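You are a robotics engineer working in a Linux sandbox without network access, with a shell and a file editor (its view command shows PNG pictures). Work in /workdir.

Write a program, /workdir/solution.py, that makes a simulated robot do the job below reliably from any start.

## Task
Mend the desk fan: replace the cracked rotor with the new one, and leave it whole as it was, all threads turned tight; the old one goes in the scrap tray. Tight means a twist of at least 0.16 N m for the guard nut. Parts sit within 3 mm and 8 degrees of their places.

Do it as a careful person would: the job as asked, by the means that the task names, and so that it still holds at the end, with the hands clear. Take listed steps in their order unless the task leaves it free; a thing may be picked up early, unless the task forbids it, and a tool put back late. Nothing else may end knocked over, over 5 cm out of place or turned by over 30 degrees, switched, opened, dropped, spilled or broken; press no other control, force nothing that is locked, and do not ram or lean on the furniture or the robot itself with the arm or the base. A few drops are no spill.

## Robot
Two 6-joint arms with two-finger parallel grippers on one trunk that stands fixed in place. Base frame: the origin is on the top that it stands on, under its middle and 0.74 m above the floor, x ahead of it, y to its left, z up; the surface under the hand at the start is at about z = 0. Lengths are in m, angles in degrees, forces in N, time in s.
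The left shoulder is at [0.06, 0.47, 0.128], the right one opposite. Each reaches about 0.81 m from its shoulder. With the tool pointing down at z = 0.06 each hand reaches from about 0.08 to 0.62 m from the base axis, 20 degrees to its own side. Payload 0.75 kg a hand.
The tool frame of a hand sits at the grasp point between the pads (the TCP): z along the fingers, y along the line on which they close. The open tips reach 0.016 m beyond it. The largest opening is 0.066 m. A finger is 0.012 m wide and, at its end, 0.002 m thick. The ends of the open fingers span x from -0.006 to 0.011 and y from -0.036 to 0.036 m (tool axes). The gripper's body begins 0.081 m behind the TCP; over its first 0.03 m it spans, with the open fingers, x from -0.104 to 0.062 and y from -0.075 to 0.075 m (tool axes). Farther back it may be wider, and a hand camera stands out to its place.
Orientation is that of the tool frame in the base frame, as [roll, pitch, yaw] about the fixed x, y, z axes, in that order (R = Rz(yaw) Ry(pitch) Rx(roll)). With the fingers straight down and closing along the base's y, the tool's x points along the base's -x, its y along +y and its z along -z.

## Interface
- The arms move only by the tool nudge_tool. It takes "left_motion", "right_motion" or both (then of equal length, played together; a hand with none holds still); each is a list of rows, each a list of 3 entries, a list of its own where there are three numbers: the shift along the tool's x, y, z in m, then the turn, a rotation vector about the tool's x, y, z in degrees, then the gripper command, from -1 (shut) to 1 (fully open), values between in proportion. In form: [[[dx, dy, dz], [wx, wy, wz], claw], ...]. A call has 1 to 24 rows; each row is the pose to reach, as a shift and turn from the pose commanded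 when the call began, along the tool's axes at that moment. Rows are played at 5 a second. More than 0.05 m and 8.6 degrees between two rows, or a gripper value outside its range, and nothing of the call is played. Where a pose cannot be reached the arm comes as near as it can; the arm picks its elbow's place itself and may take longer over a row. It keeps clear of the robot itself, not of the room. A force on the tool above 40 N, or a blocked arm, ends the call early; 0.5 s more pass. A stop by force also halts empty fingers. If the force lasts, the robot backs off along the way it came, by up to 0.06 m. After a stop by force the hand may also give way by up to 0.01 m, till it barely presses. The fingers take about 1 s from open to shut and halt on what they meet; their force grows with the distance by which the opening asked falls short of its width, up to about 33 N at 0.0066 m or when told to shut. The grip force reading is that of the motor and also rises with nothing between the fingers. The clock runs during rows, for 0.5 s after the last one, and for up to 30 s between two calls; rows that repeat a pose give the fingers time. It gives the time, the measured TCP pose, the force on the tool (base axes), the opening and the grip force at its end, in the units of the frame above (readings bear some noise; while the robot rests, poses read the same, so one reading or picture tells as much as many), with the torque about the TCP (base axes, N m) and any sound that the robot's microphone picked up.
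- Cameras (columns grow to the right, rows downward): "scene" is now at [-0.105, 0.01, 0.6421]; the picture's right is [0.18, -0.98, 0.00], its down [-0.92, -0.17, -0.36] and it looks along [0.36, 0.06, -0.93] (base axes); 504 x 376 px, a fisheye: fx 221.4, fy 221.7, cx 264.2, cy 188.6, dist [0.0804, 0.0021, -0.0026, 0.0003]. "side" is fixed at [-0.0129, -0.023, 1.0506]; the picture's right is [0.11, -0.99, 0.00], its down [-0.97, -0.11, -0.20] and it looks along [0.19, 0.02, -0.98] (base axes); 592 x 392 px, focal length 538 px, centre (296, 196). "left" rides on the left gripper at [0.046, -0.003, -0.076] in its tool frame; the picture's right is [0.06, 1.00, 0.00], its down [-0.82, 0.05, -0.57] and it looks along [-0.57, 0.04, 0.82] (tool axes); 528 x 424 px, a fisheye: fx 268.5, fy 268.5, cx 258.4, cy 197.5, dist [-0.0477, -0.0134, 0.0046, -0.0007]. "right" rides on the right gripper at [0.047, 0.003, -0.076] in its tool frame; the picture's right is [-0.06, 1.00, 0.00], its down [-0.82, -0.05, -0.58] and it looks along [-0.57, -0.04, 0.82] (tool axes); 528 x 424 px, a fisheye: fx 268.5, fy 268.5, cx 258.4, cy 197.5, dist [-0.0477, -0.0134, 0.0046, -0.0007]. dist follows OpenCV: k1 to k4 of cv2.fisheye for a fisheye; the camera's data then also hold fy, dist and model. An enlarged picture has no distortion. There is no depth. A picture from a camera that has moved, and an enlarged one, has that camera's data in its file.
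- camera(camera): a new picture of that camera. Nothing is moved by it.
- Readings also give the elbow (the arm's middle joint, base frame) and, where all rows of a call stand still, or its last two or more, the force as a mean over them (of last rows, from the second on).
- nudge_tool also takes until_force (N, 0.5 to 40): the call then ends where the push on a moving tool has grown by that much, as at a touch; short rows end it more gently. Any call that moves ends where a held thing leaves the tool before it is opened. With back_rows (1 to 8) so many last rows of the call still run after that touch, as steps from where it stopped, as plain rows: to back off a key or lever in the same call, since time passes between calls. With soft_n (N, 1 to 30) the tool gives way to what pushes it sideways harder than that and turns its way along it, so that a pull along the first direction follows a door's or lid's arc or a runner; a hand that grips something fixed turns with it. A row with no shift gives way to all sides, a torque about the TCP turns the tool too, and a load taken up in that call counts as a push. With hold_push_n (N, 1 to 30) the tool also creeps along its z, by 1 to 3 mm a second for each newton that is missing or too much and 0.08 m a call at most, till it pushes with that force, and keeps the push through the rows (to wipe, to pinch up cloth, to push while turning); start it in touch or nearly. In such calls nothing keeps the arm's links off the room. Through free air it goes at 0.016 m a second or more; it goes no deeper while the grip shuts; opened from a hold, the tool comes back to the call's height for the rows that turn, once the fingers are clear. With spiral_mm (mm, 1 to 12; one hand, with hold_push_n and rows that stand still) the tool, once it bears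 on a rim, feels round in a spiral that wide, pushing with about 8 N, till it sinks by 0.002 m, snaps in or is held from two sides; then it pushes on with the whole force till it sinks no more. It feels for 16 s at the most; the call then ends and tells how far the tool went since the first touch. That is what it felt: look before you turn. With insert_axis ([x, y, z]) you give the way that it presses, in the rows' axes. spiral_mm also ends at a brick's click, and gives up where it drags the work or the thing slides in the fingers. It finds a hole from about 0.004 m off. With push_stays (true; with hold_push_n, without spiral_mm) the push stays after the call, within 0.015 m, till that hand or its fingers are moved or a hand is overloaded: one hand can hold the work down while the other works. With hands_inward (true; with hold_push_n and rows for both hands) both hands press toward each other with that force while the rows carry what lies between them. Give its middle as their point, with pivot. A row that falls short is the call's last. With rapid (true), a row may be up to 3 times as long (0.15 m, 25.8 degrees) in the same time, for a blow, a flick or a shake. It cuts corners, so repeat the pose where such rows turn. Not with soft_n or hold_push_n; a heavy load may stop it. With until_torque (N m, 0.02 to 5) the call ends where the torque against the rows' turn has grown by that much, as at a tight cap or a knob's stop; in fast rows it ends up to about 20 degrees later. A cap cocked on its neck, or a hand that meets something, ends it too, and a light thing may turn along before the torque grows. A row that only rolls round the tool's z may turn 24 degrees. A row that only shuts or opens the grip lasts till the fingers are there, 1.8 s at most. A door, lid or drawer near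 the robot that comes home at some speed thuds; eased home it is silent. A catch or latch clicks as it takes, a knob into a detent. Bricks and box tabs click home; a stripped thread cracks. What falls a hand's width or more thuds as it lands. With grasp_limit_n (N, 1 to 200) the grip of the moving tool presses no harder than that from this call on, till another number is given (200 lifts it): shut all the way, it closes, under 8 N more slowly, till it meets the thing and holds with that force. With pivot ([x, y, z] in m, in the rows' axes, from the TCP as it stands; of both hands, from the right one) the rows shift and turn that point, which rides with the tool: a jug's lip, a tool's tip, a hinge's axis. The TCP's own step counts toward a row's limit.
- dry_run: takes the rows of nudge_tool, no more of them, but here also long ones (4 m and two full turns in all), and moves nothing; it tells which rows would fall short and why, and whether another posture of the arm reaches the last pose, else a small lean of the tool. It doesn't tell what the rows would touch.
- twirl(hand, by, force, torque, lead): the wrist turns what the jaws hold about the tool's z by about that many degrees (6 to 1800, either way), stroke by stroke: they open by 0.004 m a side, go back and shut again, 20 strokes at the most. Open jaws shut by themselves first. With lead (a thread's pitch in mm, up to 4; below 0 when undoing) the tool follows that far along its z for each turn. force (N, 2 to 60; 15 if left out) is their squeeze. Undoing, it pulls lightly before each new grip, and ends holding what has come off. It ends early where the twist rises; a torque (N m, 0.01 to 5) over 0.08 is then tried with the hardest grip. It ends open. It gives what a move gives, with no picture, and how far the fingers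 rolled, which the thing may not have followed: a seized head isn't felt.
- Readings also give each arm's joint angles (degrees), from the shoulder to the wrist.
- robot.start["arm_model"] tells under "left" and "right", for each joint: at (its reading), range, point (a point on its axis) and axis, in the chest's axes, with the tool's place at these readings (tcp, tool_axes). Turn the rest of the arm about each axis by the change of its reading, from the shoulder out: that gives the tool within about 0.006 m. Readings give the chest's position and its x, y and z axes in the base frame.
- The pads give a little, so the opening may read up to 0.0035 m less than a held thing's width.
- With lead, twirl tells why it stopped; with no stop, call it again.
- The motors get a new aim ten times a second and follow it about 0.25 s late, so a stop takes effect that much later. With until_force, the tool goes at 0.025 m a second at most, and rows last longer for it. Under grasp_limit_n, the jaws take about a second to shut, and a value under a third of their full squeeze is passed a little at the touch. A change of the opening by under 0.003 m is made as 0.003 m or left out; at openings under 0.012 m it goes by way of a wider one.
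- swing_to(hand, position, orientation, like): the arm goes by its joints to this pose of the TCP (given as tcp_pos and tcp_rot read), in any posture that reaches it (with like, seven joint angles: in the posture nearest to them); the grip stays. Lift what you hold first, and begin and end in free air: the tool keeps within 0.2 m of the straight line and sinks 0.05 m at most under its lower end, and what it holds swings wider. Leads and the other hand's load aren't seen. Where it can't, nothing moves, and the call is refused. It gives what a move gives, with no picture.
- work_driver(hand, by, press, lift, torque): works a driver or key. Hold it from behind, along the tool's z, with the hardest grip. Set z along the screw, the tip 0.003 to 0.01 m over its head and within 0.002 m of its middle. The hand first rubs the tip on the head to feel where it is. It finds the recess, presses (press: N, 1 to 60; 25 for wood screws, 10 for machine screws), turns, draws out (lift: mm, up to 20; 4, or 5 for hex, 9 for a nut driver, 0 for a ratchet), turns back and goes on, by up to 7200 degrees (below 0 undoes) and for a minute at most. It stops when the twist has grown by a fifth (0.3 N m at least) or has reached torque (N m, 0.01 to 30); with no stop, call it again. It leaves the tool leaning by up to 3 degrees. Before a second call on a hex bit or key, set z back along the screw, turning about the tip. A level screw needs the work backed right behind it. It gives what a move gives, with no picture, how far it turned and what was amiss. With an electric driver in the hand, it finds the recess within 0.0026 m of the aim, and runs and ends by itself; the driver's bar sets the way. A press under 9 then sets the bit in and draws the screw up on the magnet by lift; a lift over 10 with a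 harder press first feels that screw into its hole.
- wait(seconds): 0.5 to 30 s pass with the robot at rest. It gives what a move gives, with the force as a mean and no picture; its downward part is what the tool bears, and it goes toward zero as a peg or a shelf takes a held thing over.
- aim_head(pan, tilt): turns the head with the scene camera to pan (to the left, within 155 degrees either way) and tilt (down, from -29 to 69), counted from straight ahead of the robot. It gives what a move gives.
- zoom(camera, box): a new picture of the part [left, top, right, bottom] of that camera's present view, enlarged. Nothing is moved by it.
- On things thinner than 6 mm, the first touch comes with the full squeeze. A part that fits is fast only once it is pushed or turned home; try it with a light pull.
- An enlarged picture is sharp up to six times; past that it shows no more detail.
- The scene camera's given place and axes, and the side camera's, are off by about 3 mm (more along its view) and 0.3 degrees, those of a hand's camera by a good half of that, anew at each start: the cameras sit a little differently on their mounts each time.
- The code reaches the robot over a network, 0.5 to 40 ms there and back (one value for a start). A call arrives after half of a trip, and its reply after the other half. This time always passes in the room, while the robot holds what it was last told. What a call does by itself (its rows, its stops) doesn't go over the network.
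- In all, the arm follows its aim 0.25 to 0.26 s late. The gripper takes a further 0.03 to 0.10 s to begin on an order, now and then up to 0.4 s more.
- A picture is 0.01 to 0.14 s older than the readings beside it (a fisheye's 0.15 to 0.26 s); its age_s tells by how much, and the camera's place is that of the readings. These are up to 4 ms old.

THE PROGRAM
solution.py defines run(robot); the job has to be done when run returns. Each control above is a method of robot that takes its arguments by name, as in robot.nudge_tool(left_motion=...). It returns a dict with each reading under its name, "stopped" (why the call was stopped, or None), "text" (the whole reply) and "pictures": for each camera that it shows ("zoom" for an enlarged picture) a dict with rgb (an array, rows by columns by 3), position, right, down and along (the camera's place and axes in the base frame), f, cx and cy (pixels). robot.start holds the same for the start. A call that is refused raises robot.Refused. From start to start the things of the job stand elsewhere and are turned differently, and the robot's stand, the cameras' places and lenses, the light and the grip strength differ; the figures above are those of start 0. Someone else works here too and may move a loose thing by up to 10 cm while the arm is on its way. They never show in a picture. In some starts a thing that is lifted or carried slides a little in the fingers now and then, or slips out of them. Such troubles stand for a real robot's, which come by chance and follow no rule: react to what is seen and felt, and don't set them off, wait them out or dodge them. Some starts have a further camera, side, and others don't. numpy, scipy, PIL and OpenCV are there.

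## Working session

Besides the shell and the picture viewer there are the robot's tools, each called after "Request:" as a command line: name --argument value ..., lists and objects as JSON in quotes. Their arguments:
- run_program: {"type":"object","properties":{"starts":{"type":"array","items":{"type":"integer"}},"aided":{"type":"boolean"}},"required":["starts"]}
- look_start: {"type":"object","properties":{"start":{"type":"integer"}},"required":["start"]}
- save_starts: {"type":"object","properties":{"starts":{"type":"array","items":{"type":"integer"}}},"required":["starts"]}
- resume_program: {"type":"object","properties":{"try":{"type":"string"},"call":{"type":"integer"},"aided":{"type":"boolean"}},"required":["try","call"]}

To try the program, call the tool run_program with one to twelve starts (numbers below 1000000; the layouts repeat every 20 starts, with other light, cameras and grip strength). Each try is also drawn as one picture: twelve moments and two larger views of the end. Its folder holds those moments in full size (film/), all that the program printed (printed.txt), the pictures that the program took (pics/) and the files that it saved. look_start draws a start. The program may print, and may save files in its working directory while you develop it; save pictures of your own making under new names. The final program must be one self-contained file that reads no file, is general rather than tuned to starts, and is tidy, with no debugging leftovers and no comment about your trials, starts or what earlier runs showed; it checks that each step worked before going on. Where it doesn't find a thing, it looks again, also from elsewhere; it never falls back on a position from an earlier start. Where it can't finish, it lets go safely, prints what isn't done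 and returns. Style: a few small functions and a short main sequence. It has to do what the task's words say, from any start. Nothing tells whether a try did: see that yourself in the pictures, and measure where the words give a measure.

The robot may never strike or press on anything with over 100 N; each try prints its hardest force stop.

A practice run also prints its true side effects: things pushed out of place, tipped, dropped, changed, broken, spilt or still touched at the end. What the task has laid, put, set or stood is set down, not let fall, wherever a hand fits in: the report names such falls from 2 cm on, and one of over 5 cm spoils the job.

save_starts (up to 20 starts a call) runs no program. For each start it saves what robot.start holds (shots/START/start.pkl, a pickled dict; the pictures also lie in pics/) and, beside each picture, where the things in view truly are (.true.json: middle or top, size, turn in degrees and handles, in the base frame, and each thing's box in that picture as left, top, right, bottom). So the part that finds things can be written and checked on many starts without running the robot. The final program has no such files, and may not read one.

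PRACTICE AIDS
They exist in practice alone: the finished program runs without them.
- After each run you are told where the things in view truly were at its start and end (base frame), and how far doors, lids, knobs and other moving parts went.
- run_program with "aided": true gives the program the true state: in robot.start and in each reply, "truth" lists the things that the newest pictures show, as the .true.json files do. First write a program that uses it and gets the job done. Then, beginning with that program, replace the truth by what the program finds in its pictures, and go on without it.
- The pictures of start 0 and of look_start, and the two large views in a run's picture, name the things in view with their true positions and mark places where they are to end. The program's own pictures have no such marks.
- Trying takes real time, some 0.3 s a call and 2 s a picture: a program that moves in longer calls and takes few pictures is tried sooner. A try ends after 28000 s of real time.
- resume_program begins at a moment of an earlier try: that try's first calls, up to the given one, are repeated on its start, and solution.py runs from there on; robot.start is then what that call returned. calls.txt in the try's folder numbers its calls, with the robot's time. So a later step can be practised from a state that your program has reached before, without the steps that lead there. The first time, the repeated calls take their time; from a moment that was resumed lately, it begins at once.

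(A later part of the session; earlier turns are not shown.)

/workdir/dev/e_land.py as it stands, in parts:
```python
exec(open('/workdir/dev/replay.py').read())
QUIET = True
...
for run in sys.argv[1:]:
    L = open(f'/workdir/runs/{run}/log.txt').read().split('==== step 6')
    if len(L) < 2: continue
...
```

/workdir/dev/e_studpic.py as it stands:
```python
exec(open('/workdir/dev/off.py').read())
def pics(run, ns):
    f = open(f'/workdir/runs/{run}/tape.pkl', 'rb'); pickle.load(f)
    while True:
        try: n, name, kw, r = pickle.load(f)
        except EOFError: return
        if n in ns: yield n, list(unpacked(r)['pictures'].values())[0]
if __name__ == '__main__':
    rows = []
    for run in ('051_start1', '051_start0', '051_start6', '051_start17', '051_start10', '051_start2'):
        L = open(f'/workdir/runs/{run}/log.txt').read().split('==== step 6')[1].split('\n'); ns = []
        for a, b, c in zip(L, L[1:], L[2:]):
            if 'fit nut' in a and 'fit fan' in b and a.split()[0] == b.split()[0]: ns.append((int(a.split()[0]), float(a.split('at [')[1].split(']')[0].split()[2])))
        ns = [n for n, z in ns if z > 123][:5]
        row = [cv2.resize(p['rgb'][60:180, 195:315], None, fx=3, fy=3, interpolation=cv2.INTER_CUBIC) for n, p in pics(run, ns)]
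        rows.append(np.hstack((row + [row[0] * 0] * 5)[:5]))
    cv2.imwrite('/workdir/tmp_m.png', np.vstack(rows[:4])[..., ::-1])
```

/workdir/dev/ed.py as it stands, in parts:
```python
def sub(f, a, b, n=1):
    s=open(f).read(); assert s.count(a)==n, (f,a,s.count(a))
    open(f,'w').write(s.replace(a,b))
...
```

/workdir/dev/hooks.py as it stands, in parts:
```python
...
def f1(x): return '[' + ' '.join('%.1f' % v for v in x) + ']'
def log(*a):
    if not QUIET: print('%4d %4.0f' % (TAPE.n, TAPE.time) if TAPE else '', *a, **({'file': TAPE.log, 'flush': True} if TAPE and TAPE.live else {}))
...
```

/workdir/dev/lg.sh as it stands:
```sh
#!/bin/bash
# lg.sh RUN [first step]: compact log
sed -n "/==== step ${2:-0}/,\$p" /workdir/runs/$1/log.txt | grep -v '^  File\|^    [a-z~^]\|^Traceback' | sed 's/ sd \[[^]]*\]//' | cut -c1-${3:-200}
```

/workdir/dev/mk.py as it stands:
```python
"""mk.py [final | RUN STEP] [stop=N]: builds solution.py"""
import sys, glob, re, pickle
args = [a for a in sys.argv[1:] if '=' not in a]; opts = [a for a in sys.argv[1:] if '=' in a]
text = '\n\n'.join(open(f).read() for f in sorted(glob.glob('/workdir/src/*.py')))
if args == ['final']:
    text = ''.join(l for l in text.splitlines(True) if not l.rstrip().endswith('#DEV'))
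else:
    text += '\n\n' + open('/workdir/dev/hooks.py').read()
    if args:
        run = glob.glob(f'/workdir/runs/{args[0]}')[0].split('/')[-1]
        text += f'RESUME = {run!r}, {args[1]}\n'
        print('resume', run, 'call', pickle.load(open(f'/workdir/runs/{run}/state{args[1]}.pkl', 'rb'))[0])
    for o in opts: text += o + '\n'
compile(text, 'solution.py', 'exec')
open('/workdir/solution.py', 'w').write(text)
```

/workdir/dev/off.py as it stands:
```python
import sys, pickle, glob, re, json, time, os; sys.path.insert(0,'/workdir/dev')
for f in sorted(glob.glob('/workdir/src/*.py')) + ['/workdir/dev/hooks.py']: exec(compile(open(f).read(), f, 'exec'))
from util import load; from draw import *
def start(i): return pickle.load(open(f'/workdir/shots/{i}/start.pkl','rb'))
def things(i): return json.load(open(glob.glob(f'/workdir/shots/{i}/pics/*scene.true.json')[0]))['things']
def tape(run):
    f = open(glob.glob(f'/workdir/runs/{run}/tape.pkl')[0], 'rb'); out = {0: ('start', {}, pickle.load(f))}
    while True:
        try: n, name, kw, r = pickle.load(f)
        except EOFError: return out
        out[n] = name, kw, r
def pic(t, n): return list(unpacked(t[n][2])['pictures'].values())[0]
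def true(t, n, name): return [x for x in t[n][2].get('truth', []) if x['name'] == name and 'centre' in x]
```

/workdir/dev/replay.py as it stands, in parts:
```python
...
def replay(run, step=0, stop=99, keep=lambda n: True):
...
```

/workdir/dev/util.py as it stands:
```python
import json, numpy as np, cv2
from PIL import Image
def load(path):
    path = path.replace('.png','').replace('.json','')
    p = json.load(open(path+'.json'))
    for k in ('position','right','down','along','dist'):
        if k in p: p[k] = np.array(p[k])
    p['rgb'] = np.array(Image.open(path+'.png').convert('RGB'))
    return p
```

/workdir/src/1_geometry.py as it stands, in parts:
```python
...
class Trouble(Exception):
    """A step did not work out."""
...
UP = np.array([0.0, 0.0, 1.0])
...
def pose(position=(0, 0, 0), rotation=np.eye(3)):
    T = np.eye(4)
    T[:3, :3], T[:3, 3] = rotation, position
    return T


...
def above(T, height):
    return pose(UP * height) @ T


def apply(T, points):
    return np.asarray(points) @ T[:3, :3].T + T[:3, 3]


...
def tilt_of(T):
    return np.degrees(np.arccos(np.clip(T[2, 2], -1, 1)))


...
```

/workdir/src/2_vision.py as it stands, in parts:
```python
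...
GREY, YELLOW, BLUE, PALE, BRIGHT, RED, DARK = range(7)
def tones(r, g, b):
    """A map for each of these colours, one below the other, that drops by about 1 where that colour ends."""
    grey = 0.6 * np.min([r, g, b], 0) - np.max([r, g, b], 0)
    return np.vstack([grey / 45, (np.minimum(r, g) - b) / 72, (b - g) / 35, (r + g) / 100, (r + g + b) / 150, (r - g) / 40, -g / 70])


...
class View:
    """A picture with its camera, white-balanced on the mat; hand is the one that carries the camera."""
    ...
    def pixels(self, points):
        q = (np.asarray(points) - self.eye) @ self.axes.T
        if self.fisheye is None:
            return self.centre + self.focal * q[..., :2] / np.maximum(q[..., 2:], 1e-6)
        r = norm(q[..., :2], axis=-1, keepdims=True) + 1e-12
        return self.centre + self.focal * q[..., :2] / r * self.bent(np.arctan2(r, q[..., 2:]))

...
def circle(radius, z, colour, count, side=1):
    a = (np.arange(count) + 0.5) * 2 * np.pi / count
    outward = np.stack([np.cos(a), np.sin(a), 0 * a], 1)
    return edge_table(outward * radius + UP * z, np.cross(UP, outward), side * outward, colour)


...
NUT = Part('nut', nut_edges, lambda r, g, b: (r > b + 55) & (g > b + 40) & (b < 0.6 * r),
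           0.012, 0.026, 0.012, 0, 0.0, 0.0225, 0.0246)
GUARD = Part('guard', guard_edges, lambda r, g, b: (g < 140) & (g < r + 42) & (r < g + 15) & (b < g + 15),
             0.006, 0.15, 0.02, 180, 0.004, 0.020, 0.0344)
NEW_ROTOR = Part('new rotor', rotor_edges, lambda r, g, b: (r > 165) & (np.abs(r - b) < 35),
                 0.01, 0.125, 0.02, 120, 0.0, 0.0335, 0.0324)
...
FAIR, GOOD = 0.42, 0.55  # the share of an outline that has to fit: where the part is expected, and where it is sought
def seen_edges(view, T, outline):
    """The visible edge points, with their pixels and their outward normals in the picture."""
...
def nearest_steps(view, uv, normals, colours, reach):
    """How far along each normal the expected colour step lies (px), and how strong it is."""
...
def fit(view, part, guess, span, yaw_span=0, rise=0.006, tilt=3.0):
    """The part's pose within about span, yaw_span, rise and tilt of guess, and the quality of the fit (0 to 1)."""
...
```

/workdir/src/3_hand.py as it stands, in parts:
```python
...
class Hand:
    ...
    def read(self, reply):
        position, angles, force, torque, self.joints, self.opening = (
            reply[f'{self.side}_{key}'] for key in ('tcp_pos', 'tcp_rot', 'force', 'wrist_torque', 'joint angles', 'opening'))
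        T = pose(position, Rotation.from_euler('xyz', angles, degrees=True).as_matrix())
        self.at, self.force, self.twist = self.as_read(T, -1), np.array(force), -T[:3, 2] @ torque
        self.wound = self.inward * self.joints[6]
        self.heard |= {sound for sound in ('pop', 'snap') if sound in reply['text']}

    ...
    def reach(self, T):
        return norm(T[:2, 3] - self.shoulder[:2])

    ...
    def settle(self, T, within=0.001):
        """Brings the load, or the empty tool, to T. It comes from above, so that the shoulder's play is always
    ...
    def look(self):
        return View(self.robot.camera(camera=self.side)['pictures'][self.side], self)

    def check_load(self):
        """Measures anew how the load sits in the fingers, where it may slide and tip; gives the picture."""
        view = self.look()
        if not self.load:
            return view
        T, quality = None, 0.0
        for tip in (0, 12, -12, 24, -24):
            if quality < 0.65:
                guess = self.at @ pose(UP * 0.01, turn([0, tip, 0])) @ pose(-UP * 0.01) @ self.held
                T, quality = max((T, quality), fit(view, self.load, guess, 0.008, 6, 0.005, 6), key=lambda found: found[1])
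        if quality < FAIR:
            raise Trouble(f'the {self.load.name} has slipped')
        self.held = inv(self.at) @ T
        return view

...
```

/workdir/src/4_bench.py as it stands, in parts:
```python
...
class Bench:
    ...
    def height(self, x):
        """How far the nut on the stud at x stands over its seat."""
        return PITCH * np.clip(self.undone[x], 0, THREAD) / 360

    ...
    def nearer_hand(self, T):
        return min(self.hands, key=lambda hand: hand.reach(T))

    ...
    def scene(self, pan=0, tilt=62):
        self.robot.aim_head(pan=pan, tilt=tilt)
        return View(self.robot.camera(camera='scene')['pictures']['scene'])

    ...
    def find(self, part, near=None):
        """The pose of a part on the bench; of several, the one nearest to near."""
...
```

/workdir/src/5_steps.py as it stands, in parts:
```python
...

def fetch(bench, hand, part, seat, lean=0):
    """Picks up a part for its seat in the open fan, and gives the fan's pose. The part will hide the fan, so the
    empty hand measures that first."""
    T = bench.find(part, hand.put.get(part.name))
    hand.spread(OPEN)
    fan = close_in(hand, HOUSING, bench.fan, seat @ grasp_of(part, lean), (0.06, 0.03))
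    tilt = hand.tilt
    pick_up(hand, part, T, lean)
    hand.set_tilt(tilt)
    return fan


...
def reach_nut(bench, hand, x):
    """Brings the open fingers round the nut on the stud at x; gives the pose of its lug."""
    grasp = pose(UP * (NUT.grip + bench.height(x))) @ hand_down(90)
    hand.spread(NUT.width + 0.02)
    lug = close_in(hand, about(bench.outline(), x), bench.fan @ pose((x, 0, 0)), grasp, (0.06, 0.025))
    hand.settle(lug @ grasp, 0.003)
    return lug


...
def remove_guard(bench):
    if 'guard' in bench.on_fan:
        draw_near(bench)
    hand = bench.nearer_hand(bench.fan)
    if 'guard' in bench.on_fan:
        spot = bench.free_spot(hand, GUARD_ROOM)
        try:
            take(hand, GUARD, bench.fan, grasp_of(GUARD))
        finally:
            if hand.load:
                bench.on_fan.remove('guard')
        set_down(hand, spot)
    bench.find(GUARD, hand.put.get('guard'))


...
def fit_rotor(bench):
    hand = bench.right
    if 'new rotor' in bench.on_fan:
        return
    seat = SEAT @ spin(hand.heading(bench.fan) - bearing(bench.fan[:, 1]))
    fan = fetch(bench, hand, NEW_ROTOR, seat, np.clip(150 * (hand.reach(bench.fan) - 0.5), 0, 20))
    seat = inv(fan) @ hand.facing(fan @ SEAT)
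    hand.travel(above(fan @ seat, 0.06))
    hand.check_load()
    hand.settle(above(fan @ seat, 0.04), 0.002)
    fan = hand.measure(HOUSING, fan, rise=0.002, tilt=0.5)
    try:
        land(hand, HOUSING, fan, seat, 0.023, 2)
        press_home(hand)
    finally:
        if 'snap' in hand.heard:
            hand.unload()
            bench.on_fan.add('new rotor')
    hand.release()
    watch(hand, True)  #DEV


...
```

```bash
cd /workdir && dev/lg.sh 051_start1 7 220 | sed -n 1,90p
```

```text
 556  847 ==== step 7 doing up the left nut
 563  856   fit fan S q 0.92 n 283 d [-3.9 -1.9 -0.3 0.0 0.2 0.2] at [285.3 1.1 98.7] y-127 t0.2 TRUE [285.0 2.0 53.0] y-127.0 t0
 566  859   fit nut S q 1.00 n 48 d [0.4 -0.1 2.3 0.0 -0.0 -0.0] at [465.4 384.9 2.3] y-12 t0.0 TRUE [463.0 385.0 8.0] y-92.0 t0
 569  863   fit nut l q 1.00 n 48 d [-2.8 0.1 -0.3 0.0 -0.0 -0.0] at [462.6 385.0 -0.3] y-102 t0.0 TRUE [463.0 385.0 8.0] y-92.0 t0
 571  868   settle 2 [0.6 -0.7 -1.0 -0.1 0.0 0.1] bias [0.9 -0.2 1.7 -0.1 -0.4 -0.1]
 572  868   fit nut l q 1.00 n 48 d [-0.0 0.3 1.0 0.0 0.0 -0.0] at [462.6 385.3 0.6] y-102 t0.0 TRUE [463.0 385.0 8.0] y-92.0 t0
 578  881   settle 5 [0.6 0.7 0.8 -0.0 -0.3 -0.1] bias [2.1 0.9 2.0 0.0 -0.3 -0.2]
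 582  885   fit nut l q 1.00 n 27 d [0.0 -0.5 -0.4 0.0 0.0 0.0] at [468.9 385.1 22.9] y-102 t3.1 TRUE [469.0 385.0 30.0] y-91.0 t3
 585  892   fit nut l q 1.00 n 27 d [0.1 -0.1 -0.2 0.0 0.0 0.0] at [338.5 72.2 162.9] y-127 t0.5 TRUE [342.0 73.0 169.0] y-114.0 t1
 585  892   fit fan l q 0.90 n 190 d [-4.6 -0.2 2.4 0.7 -0.9 2.5] at [334.8 72.8 101.4] y-124 t1.1 TRUE [285.0 2.0 53.0] y-127.0 t0
 585  892   tilt left [-1.7 -0.7 0.0]
 587  897   settle 2 [0.7 -0.8 1.1 -0.3 -0.2 0.1] bias [0.8 -1.3 3.2 -0.4 -0.4 -0.1]
 588  897   fit nut l q 1.00 n 27 d [0.0 0.1 0.0 0.0 0.0 -0.0] at [332.7 72.9 136.4] y-124 t0.4 TRUE [336.0 73.0 143.0] y-112.0 t2
 588  897   fit fan l q 0.82 n 117 d [-0.0 0.5 0.4 -0.0 0.0 0.3] at [333.4 72.3 101.9] y-124 t0.0 TRUE [285.0 2.0 53.0] y-127.0 t0
 589  899   settle 1 [0.3 0.2 -1.5 0.3 0.1 0.1] bias [1.0 -1.2 2.2 -0.2 -0.3 -0.0]
 590  899   fit nut l q 1.00 n 27 d [0.0 0.1 -0.0 0.0 -0.0 0.0] at [333.3 72.1 124.3] y-124 t0.3 TRUE [336.0 73.0 131.0] y-112.0 t1
 590  899   fit fan l q 0.77 n 81 d [0.4 0.2 0.1 0.0 -0.2 0.3] at [333.9 72.5 102.0] y-124 t0.2 TRUE [285.0 2.0 53.0] y-127.0 t0
 592  904   settle 1 [-0.6 0.1 1.7 -0.3 -0.0 -0.1] bias [0.6 -1.1 3.4 -0.4 -0.3 -0.1]
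 593  904   fit nut l q 1.00 n 26 d [0.4 -0.2 -0.0 -0.0 -0.0 -0.0] at [334.9 72.3 114.2] y21 t0.3 TRUE [337.0 75.0 121.0] y33.0 t1
 593  904   fit fan l q 0.79 n 75 d [0.4 -1.9 0.3 -0.1 0.1 0.3] at [334.3 70.7 102.3] y-124 t0.1 TRUE [285.0 2.0 53.0] y-127.0 t0
 597  912   settle 4 [-0.3 0.6 -0.4 0.1 0.1 -0.1] bias [1.8 -1.7 5.1 -0.5 -0.4 -0.1]
 598  913     sink [3.1] [333.9 71.8 132.8] [-5.6  6.5  0.3]
 599  914     sink [4.7] [335.7 73.0 128.1] [-8.7 13.3 -2.4]
 600  915     sink [0.0] [335.8 72.9 128.1] [0.2 3.4 9.3]
 601  915   fit nut l q 1.00 n 27 d [-0.5 0.9 -0.4 0.0 0.0 0.0] at [335.8 72.5 105.5] y21 t0.7 TRUE [339.0 75.0 112.0] y30.0 t0
 601  915   fit fan l q 0.77 n 56 d [0.4 0.3 0.0 -0.1 0.0 -0.7] at [334.7 70.9 102.3] y-124 t0.2 TRUE [284.0 3.0 53.0] y-127.0 t0
 601  915   misfit [1.5 1.1 -2.8] [0.2 3.4 9.3]
 602  915     true [('k fan', [0.284, 0.003, 0.053], -127.0, 0), ('d nut', [0.339, 0.075, 0.112], 30.0, 0)]
 603  918   settle 1 [0.0 0.2 -1.5 0.2 0.2 -0.1] bias [1.8 -1.6 4.0 -0.4 -0.3 -0.1]
 604  918   fit nut l q 1.00 n 27 d [0.2 -0.0 -0.0 0.0 -0.0 0.0] at [334.9 70.6 117.8] y20 t0.5 TRUE [338.0 73.0 125.0] y30.0 t1
 604  918   fit fan l q 0.78 n 76 d [0.5 2.4 0.1 -0.1 0.0 0.2] at [335.2 73.3 102.4] y-124 t0.2 TRUE [285.0 5.0 53.0] y-127.0 t0
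 607  924   settle 3 [-0.2 -0.3 -1.0 0.1 -0.0 0.1] bias [-0.0 -1.5 3.5 -0.3 -0.4 0.0]
 608  925     sink [3.0] [335.0 74.8 134.0] [-1.1  2.6  3.1]
 609  926     sink [4.9] [335.1 75.9 129.1] [ 3.3 -2.3  3. ]
 610  927     sink [0.9] [335.5 76.2 128.2] [0.8 0.1 9.9]
 611  927   fit nut l q 1.00 n 25 d [-0.2 0.5 0.0 -0.0 -0.0 0.0] at [335.3 76.1 105.6] y20 t0.7 TRUE [338.0 79.0 112.0] y34.0 t0
 611  927   fit fan l q 0.82 n 61 d [-1.1 1.5 -0.3 -0.0 -0.1 -0.8] at [334.1 74.8 102.1] y-125 t0.3 TRUE [283.0 7.0 53.0] y-128.0 t0
 611  927   misfit [1.6 0.8 -2.5] [0.8 0.1 9.9]
 612  927     true [('k fan', [0.283, 0.007, 0.053], -128.0, 0), ('d nut', [0.338, 0.079, 0.112], 34.0, 0)]
 615  934   settle 3 [0.2 0.2 1.2 -0.1 0.1 0.0] bias [0.2 -1.8 3.4 -0.4 -0.1 -0.1]
 616  934   fit nut l q 1.00 n 26 d [0.0 -0.2 0.2 -0.0 -0.0 0.0] at [334.0 74.5 115.1] y20 t0.3 TRUE [337.0 77.0 122.0] y32.0 t3
 616  934   fit fan l q 0.81 n 70 d [1.2 5.1 -0.1 -0.1 -0.0 0.2] at [335.3 79.9 102.1] y-125 t0.4 TRUE [285.0 12.0 53.0] y-127.0 t0
 618  939   settle 2 [-0.1 -0.2 -0.9 0.1 -0.1 -0.0] bias [1.5 -0.9 3.6 -0.4 -0.3 -0.1]
 619  940     sink [5.0] [335.0 80.9 131.4] [ 0.8 -0.5  3.8]
 620  941     sink [2.7] [336.6 81.7 128.7] [-6.8  9.8  0.6]
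 621  942     sink [0.1] [336.7 81.7 128.6] [-6.8  9.2  5.4]
 622  942   fit nut l q 1.00 n 25 d [-0.2 0.4 -0.9 -0.0 -0.0 0.0] at [336.4 81.8 105.2] y20 t0.5 TRUE [339.0 84.0 112.0] y32.0 t0
 622  942   fit fan l q 0.80 n 60 d [-0.1 0.6 -0.2 -0.0 -0.0 -1.3] at [335.2 80.5 101.9] y-126 t0.4 TRUE [283.0 14.0 53.0] y-129.0 t0
 622  942   misfit [1.5 0.8 -2.6] [-6.8  9.2  5.4]
 623  942     true [('k fan', [0.283, 0.014, 0.053], -129.0, 0), ('d nut', [0.339, 0.084, 0.112], 32.0, 0)]
 626  948   settle 3 [-0.6 0.8 0.2 0.0 -0.1 0.1] bias [1.5 -1.2 4.0 -0.3 -0.2 0.1]
 627  948   fit nut l q 1.00 n 25 d [0.1 -0.1 0.7 -0.0 -0.0 0.0] at [335.9 79.6 116.4] y19 t0.4 TRUE [338.0 82.0 122.0] y31.0 t3
 627  948   fit fan l q 0.77 n 71 d [0.1 5.5 0.3 -0.1 0.1 0.6] at [335.3 86.0 102.1] y-125 t0.5 TRUE [284.0 19.0 53.0] y-128.0 t0
 632  959   settle 5 [-0.1 0.3 0.9 -0.0 -0.1 -0.1] bias [1.8 -1.7 5.2 -0.4 -0.5 -0.2]
 633  960     sink [4.7] [336.0 87.4 130.2] [-8.4 11.1 -1.3]
 634  961     sink [0.5] [336.5 87.5 129.7] [0.2 3.3 4.9]
 635  961   fit nut l q 1.00 n 26 d [-0.3 0.8 -1.5 -0.0 -0.0 0.0] at [336.1 88.3 105.5] y19 t0.5 TRUE [339.0 91.0 113.0] y30.0 t0
 635  961   fit fan l q 0.80 n 60 d [-0.5 1.1 -0.2 -0.0 -0.0 -0.5] at [334.8 87.1 102.0] y-126 t0.5 TRUE [283.0 21.0 53.0] y-129.0 t0
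 635  961   misfit [1.6 0.7 -2.4] [0.2 3.3 4.9]
 636  961     true [('k fan', [0.283, 0.021, 0.053], -129.0, 0), ('d nut', [0.339, 0.091, 0.113], 30.0, 0)]
 636  961 TROUBLE doing up the left nut the nut does not go on
 645  977   free ahead 0.501
 645  977   spot [69.0 175.0 0.0] margin 0.005
 645  977   spot [468.0 385.0 0.0] margin 0.010
 646  981   !! nudge_tool ['heard: thud', 'stopped in row 12 (left hand): the held thing left the tool; the commanded pose is now the measured one']
 646  981 TROUBLE clearing away stopped in row 12 (left hand): the held thing left the tool; the commanded pose is now the measured one
 659  993   fit fan S q 0.92 n 281 d [-1.7 19.8 -0.2 0.0 0.2 -1.9] at [283.6 20.9 98.8] y-129 t0.2 TRUE [283.0 21.0 53.0] y-129.0 t0
 662  996   fit nut S q 0.00 n 48 d [0.0 0.0 0.0 0.0 0.0 0.0] at [468.0 385.0 0.0] y-102 t0.0 TRUE [438.0 275.0 13.0] y-26.0 t90
 663  996   fit nut S q 0.65 n 48 d [-0.1 0.1 -0.4 0.0 -0.0 0.0] at [446.9 280.1 -0.4] y-90 t0.0 TRUE [438.0 275.0 13.0] y-26.0 t90
 666 1001   fit nut l q 0.42 n 48 d [-7.3 -3.9 -1.6 0.0 -0.0 0.0] at [439.6 276.2 -1.6] y-116 t0.0 TRUE [438.0 275.0 13.0] y-26.0 t90
 666 1001 TROUBLE doing up the left nut the nut is not where it was
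 679 1014   fit fan S q 0.91 n 281 d [0.6 0.2 -0.7 0.0 0.2 -0.0] at [284.2 21.1 98.3] y-129 t0.2 TRUE [283.0 21.0 53.0] y-129.0 t0
 682 1017   fit nut S q 0.00 n 48 d [0.0 0.0 0.0 0.0 0.0 0.0] at [468.0 385.0 0.0] y-102 t0.0 TRUE [438.0 275.0 13.0] y-26.0 t90
 683 1017   fit nut S q 0.62 n 48 d [-0.3 -0.1 -0.3 0.0 -0.0 0.0] at [446.7 279.9 -0.3] y-90 t0.0 TRUE [438.0 275.0 13.0] y-26.0 t90
 686 1022   fit nut l q 0.42 n 48 d [-7.3 -3.9 -0.6 -0.0 -0.0 0.0] at [439.4 276.0 -0.6] y-116 t0.0 TRUE [438.0 275.0 13.0] y-26.0 t90
 686 1022 TROUBLE doing up the left nut the nut is not where it was
 699 1034   fit fan S q 0.93 n 281 d [-0.7 -0.2 -0.1 -0.0 0.3 -0.0] at [283.5 20.9 98.9] y-129 t0.3 TRUE [283.0 21.0 53.0] y-129.0 t0
 702 1037   fit nut S q 0.00 n 48 d [0.0 0.0 0.0 0.0 0.0 0.0] at [468.0 385.0 0.0] y-102 t0.0 TRUE [438.0 275.0 13.0] y-26.0 t90
 703 1037   fit nut S q 0.65 n 48 d [-0.3 -0.1 -0.3 0.0 -0.0 0.0] at [446.7 279.9 -0.3] y-90 t0.0 TRUE [438.0 275.0 13.0] y-26.0 t90
 706 1042   fit nut l q 0.42 n 48 d [-7.3 -3.8 -0.6 -0.0 0.0 0.0] at [439.4 276.1 -0.6] y-116 t0.0 TRUE [438.0 275.0 13.0] y-26.0 t90
 706 1042 TROUBLE doing up the left nut the nut is not where it was
 719 1055   fit fan S q 0.91 n 281 d [0.7 0.2 -0.8 -0.0 0.2 0.0] at [284.2 21.1 98.2] y-129 t0.2 TRUE [283.0 21.0 53.0] y-129.0 t0
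 722 1058   fit nut S q 0.00 n 48 d [0.0 0.0 0.0 0.0 0.0 0.0] at [468.0 385.0 0.0] y-102 t0.0 TRUE [438.0 275.0 13.0] y-26.0 t90
 723 1058   fit nut S q 0.65 n 48 d [-0.2 0.1 -0.4 0.0 -0.0 0.0] at [446.8 280.1 -0.4] y-90 t0.0 TRUE [438.0 275.0 13.0] y-26.0 t90
 726 1063   fit nut l q 0.42 n 48 d [-7.9 -3.8 -0.7 0.0 -0.0 0.0] at [438.9 276.3 -0.7] y-116 t0.0 TRUE [438.0 275.0 13.0] y-26.0 t90
 726 1063 TROUBLE doing up the left nut the nut is not where it was
```

```bash
cd /workdir && cat > dev/v1.py <<'E'
exec(open('/workdir/dev/e_studpic.py').read().split("if __name__")[0])
ims=[]
for n,p in pics('051_start1',[663,666]):
    print(n, p['rgb'].shape)
    im=p['rgb']; y=(im[...,0].astype(int)>im[...,2]+55.); v,u=[int(np.median(a)) for a in np.nonzero(y)]
    h=50 if n==666 else 80
    ims.append(cv2.resize(im[max(v-h,0):v+h, u-h:u+h], (700,700), interpolation=cv2.INTER_CUBIC))
cv2.imwrite('/workdir/tmp_m.png', np.hstack(ims)[...,::-1])
E
timeout 200 python3 dev/v1.py; python3 - <<'E'
import json,glob
for t in json.load(open(glob.glob('/workdir/shots/0/pics/*scene.true.json')[0]))['things']: print(t)
E
```

```text
663 (504, 504, 3)
666 (424, 528, 3)
{'name': 'desk fan', 'centre': [0.182, -0.021, 0.053], 'size': [0.204, 0.182, 0.106], 'yaw': -96.0, 'tilt': 0, 'foot_top_z': [0.0, 0.106], 'box': [257, 145, 328, 202]}
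{'name': 'fan guard', 'centre': [0.182, -0.021, 0.104], 'size': [0.204, 0.15, 0.017], 'yaw': -96.0, 'tilt': 0, 'foot_top_z': [0.095, 0.112], 'box': [257, 142, 329, 192]}
{'name': 'new rotor', 'centre': [0.123, -0.294, 0.014], 'size': [0.121, 0.122, 0.027], 'yaw': -73.0, 'tilt': 0, 'foot_top_z': [0.0, 0.027], 'box': [353, 194, 390, 232]}
{'name': 'guard nut', 'centre': [0.192, 0.068, 0.106], 'size': [0.026, 0.026, 0.015], 'yaw': -96.0, 'tilt': 0, 'foot_top_z': [0.099, 0.114], 'box': [257, 150, 267, 161]}
{'name': 'guard nut', 'centre': [0.172, -0.111, 0.106], 'size': [0.026, 0.026, 0.015], 'yaw': -96.0, 'tilt': 0, 'foot_top_z': [0.099, 0.114], 'box': [321, 169, 332, 179]}
{'name': 'cracked rotor', 'centre': [0.181, -0.023, 0.078], 'size': [0.121, 0.122, 0.027], 'yaw': -96.0, 'tilt': 0, 'foot_top_z': [0.064, 0.091], 'box': [273, 152, 313, 190]}
{'name': 'scrap tray', 'top': [0.172, 0.269, 0.004], 'size': [0.168, 0.168], 'yaw': -82.0}
{'name': 'leaflet', 'centre': [0.475, 0.102, 0.133], 'size': [0.42, 0.193, 0.265], 'yaw': -76.0, 'tilt': 0, 'foot_top_z': [0.0, 0.265], 'box': [195, 34, 343, 129]}
{'name': 'scrap tray', 'centre': [0.172, 0.269, 0.015], 'size': [0.18, 0.18, 0.03], 'yaw': -82.0, 'tilt': 0, 'foot_top_z': [0.0, 0.03], 'box': [168, 139, 230, 195]}
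```

View /workdir/tmp_m.png

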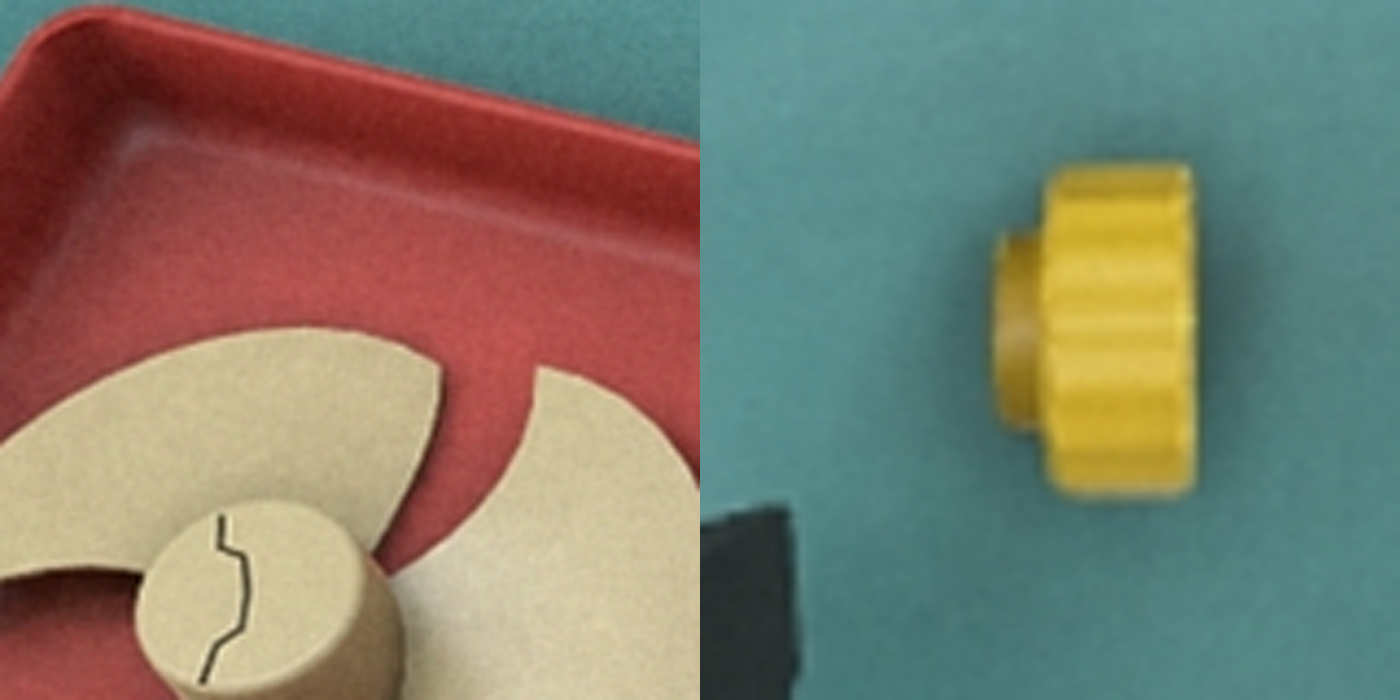

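```bash
cd /workdir && cat > dev/e_bore.py <<'E'
exec(open('/workdir/dev/replay.py').read())
keep = []
for run in sys.argv[1:]:
    L = open(f'/workdir/runs/{run}/log.txt').read().split('\n')
    ns = {int(l.split()[0]) for l in L if 'fit nut' in l}
    for n, view, part, guess, a, T, q, truth in replay(run, 0, 99, lambda n: n in ns):
        if part.name == 'nut':
            d = dict(vars(view)); d['hand'] = bool(view.hand); d.pop('tones'); d['rgb'] = d['rgb'].astype(np.float16)
            keep.append((run, n, d, guess, a, T, q, [t for t in truth if t['name'] == 'guard nut']))
    print(run, len(keep), flush=True)
pickle.dump(keep, open('/workdir/tmp_nuts_%s.pkl' % sys.argv[1], 'wb'))
E
for r in 052_start4 052_start8 052_start19; do timeout 190 python3 dev/e_bore.py $r; done; ls -la tmp_nuts*; df -h . | tail -1
```

```text
052_start4 34
052_start8 52
052_start19 52
-rw-r--r-- 1 agent agent 70641350 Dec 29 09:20 tmp_nuts_052_start19.pkl
-rw-r--r-- 1 agent agent 46257418 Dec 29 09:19 tmp_nuts_052_start4.pkl
-rw-r--r-- 1 agent agent 70641349 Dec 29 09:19 tmp_nuts_052_start8.pkl
/dev/vda        252G  8.7G   73G  11% /
```

```bash
cd /workdir && cat > dev/e_bore2.py <<'E'
exec(open('/workdir/dev/off.py').read())
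log_fit = lambda *a: None
def views():
    for f in sorted(glob.glob('/workdir/tmp_nuts_*.pkl')):
        for run, n, d, guess, a, T, q, truth in pickle.load(open(f, 'rb')):
            v = View.__new__(View); vars(v).update(d); v.rgb = v.rgb.astype(np.float32); v.tones = tones(*cv2.split(v.rgb))
            yield run, n, v, guess, a, T, q, truth
if __name__ == '__main__':
    out = []
    for run, n, v, guess, a, T, q, truth in views():
        if q < .9 or tilt_of(T) > 10: continue
        bore = lambda eye: circle(0.0034, 0.015, YELLOW, 24, -1)
        e, uv, nr = seen_edges(v, T, bore)
        if len(e) < 24: continue
        s, st = nearest_steps(v, uv, nr, e[:, 9:], 3)
        J = np.stack([np.sum((v.pixels(apply(T, e[:, :3] + d)) - uv) * nr, 1) for d in (-e[:, 6:9] * .001, UP * .001)], 1)
        x = np.linalg.lstsq(J, s, rcond=None)[0]
        print(run, n, 'S' if not v.hand else 'held' if v.opening < .027 else 'open', 'z%.0f' % (T[2, 3] * 1000), 'dr dz', f1(x), 'rms %.2f' % np.std(s - J @ x), 'st %.2f %.2f' % (np.median(st), st.min()))
E
timeout 300 python3 dev/e_bore2.py | awk 'NR%2==0' | head -70
```

```text
052_start19 32 open z103 dr dz [-0.2 0.3] rms 0.16 st 0.42 0.25
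052_start19 54 open z105 dr dz [-0.3 0.3] rms 0.25 st 0.51 0.43
052_start19 72 open z107 dr dz [-0.2 0.3] rms 0.14 st 0.47 0.38
052_start19 92 held z47 dr dz [-0.3 0.2] rms 0.27 st 0.27 0.18
052_start19 131 open z98 dr dz [-0.3 0.5] rms 0.18 st 0.25 0.11
052_start19 148 open z99 dr dz [-0.3 0.8] rms 0.48 st 0.29 0.12
052_start19 166 open z101 dr dz [-0.3 0.6] rms 0.43 st 0.32 0.14
052_start19 183 open z104 dr dz [-0.4 0.5] rms 0.11 st 0.35 0.29
052_start19 215 S z1 dr dz [-0.3 -0.3] rms 0.06 st 1.04 0.90
052_start19 446 open z3 dr dz [-0.3 -1.0] rms 0.16 st 0.96 0.88
052_start19 454 held z26 dr dz [-0.1 -0.0] rms 0.31 st 0.25 0.14
052_start19 458 held z137 dr dz [-0.2 0.1] rms 0.27 st 0.34 0.25
052_start19 463 held z115 dr dz [-0.2 0.2] rms 0.10 st 0.43 0.32
052_start19 470 held z108 dr dz [-0.2 0.5] rms 0.24 st 0.44 0.37
052_start19 488 open z106 dr dz [-0.3 0.5] rms 0.26 st 0.44 0.40
052_start19 505 open z105 dr dz [-0.2 0.4] rms 0.21 st 0.42 0.28
052_start19 522 open z103 dr dz [-0.2 0.5] rms 0.12 st 0.43 0.21
052_start19 553 S z1 dr dz [-0.3 -0.2] rms 0.05 st 1.03 0.86
052_start19 559 open z0 dr dz [-0.2 -0.0] rms 0.19 st 0.39 0.30
052_start19 566 held z158 dr dz [-0.1 0.4] rms 0.26 st 0.19 0.14
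052_start19 573 held z119 dr dz [-0.3 0.4] rms 0.48 st 0.29 0.20
052_start19 591 open z103 dr dz [-0.4 0.5] rms 0.19 st 0.48 0.39
052_start19 608 open z101 dr dz [-0.3 0.5] rms 0.19 st 0.40 0.27
052_start19 625 open z100 dr dz [-0.3 0.6] rms 0.29 st 0.40 0.20
052_start19 646 open z99 dr dz [-0.4 0.8] rms 0.21 st 0.42 0.27
052_start4 30 open z99 dr dz [-0.3 0.2] rms 0.12 st 0.53 0.25
052_start4 51 open z100 dr dz [-0.3 0.5] rms 0.16 st 0.57 0.40
052_start4 70 open z102 dr dz [-0.3 0.2] rms 0.29 st 0.55 0.33
052_start4 90 held z47 dr dz [-0.3 0.3] rms 0.21 st 0.38 0.31
052_start4 133 open z100 dr dz [-0.3 0.4] rms 0.26 st 0.39 0.20
052_start4 152 open z101 dr dz [-0.3 0.4] rms 0.15 st 0.44 0.28
052_start4 170 open z103 dr dz [-0.3 0.4] rms 0.15 st 0.47 0.35
052_start4 188 open z105 dr dz [-0.3 0.3] rms 0.19 st 0.40 0.25
052_start4 220 S z1 dr dz [-0.2 0.0] rms 0.14 st 0.98 0.83
052_start4 457 open z-1 dr dz [-0.3 -0.2] rms 0.15 st 0.60 0.50
052_start4 466 held z25 dr dz [-0.2 0.1] rms 0.34 st 0.33 0.23
052_start4 488 held z107 dr dz [1873.9 3181.2] rms 12652.26 st 0.02 -0.00
052_start8 22 open z103 dr dz [-0.2 0.3] rms 0.34 st 0.38 0.26
052_start8 42 open z104 dr dz [-0.5 0.7] rms 0.36 st 0.38 0.27
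052_start8 60 open z106 dr dz [-0.5 0.5] rms 0.24 st 0.44 0.38
052_start8 78 open z108 dr dz [-0.4 0.6] rms 0.15 st 0.42 0.38
052_start8 108 S z4 dr dz [-0.2 -0.1] rms 0.13 st 0.95 0.86
052_start8 137 open z99 dr dz [-0.4 0.3] rms 0.17 st 0.49 0.31
052_start8 155 open z101 dr dz [-0.3 0.4] rms 0.31 st 0.51 0.41
052_start8 173 open z102 dr dz [-0.4 0.2] rms 0.25 st 0.57 0.36
052_start8 194 held z45 dr dz [-0.4 0.4] rms 0.29 st 0.30 0.28
052_start8 458 S z4 dr dz [-0.2 -0.1] rms 0.08 st 0.98 0.90
052_start8 465 open z3 dr dz [-0.5 -0.1] rms 0.17 st 0.69 0.56
052_start8 472 held z156 dr dz [-0.4 0.9] rms 0.31 st 0.27 0.23
052_start8 477 held z122 dr dz [-0.4 0.7] rms 0.13 st 0.35 0.29
052_start8 485 held z108 dr dz [-698.0 2578.6] rms 5069.68 st 0.39 0.00
052_start8 495 open z107 dr dz [-0.5 0.6] rms 0.35 st 0.38 0.33
052_start8 512 open z105 dr dz [-0.5 0.7] rms 0.36 st 0.39 0.29
052_start8 528 open z104 dr dz [-0.5 0.7] rms 0.35 st 0.38 0.30
052_start8 544 open z102 dr dz [-0.4 0.9] rms 0.17 st 0.36 0.25
052_start8 570 open z-0 dr dz [-0.2 0.3] rms 0.12 st 0.57 0.53
052_start8 577 held z22 dr dz [-0.2 0.3] rms 0.38 st 0.29 0.21
052_start8 582 held z134 dr dz [-0.3 0.6] rms 0.21 st 0.31 0.29
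052_start8 587 held z113 dr dz [-0.4 0.3] rms 0.18 st 0.52 0.44
052_start8 592 held z104 dr dz [-0.4 0.5] rms 0.24 st 0.58 0.44
052_start8 608 open z103 dr dz [-0.5 0.4] rms 0.11 st 0.73 0.66
052_start8 624 open z101 dr dz [-0.4 0.4] rms 0.14 st 0.76 0.66
052_start8 639 open z99 dr dz [-0.4 0.2] rms 0.34 st 0.74 0.64
```

```bash
cd /workdir && cat dev/ed.py && python3 - <<'E'
exec(open('dev/ed.py').read())
sub(H, "        for tip in (0, 12, -12, 24, -24):\n", "        for tip in (0, 12, -12, 24, -24) if self.load.period else [0]:\n")
sub(S, """    hand = bench.nearer_hand(bench.fan)
    fan = fetch(bench, hand, GUARD, np.eye(4))
""", """    guard = bench.find(GUARD, bench.put.get('guard'))
    hand = min(bench.hands, key=lambda hand: max(hand.reach(guard), hand.reach(bench.fan)))
    fan = fetch(bench, hand, GUARD, guard, np.eye(4))
""")
sub(S, """def fetch(bench, hand, part, seat, lean=0):
    \"\"\"Picks up a part for its seat in the open fan, and gives the fan's pose. The part will hide the fan, so the
    empty hand measures that first.\"\"\"
    T = bench.find(part, hand.put.get(part.name))
""", """def fetch(bench, hand, part, T, seat, lean=0):
    \"\"\"Picks up the part at T for its seat in the open fan, and gives the fan's pose. The part will hide the fan, so
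    the empty hand measures that first.\"\"\"
""")
sub(S, "fetch(bench, hand, NEW_ROTOR, seat,", "fetch(bench, hand, NEW_ROTOR, bench.find(NEW_ROTOR), seat,")
sub(S, "bench.find(GUARD, bench.put.get('guard'))", "bench.find(GUARD, bench.left.put.get('guard', bench.right.put.get('guard')))")
sub(S, """    hand.settle(lug @ grasp, 0.003)
    return lug
""", """    if fit(hand.look(), NUT, above(lug, bench.height(x)), 0.004)[1] < FAIR:
        bench.on_fan.remove(x)
        raise Trouble('the nut is not on its stud')
    hand.settle(lug @ grasp, 0.003)
    return lug
""")
E
python3 dev/mk.py; cat dev/sum.py
```

```text
def sub(f, a, b, n=1):
    s=open(f).read(); assert s.count(a)==n, (f,a,s.count(a))
    open(f,'w').write(s.replace(a,b))
def cut(f, a, b, new):
    s=open(f).read(); i=s.index(a); j=s.index(b,i) if b else len(s)
    open(f,'w').write(s[:i]+new+s[j:])
G,V,H,B,S=(f'/workdir/src/{n}.py' for n in ('1_geometry','2_vision','3_hand','4_bench','5_steps'))
"""sum.py RUNPREFIX: key numbers of each try"""
import sys, glob, re
for d in sorted(glob.glob(f'/workdir/runs/{sys.argv[1]}*'), key=lambda d: (d.split('_')[0], int(d.split('start')[1]))):
    L = open(d + '/log.txt').read().split('\n'); out = []; low = []; tw = []
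    for i, l in enumerate(L):
        if 'heard: pop' in l: out.append('pop@' + L[i + 1].split()[3])
        if 'heard: snap' in l: out.append('snap@' + L[i + 1].split()[3])
        elif 'heard' in l and 'pop' not in l: out.append('HEARD ' + l.split()[0] + l.split('heard')[1][:40])
        if 'tighten' in l: tw.append(l.split('twist ')[1].split()[0].replace('0.', '.'))
        if '  undone' in l: out.append('undone %.0f [%s]' % (float(l.split()[-1]), ' '.join(tw))); tw = []
        if 'TROUBLE' in l: out.append('\n    ' + l.strip()[:150] + '\n   ')
        if 'passed its limit' in l: out.append('FORCE@' + l.split()[0])
        m = re.search(r'fit (.*) (\w) q ([\d.]+) n (\d+)', l)
        if m and float(m[3]) < .65: low.append(f'{l.split()[0]}:{m[1][-5:]}{m[2]}{m[3][1:]}')
    print(d.split('/')[-1], ' '.join(out)); 
    if len(sys.argv) > 2: print('    low', ' '.join(low))
```

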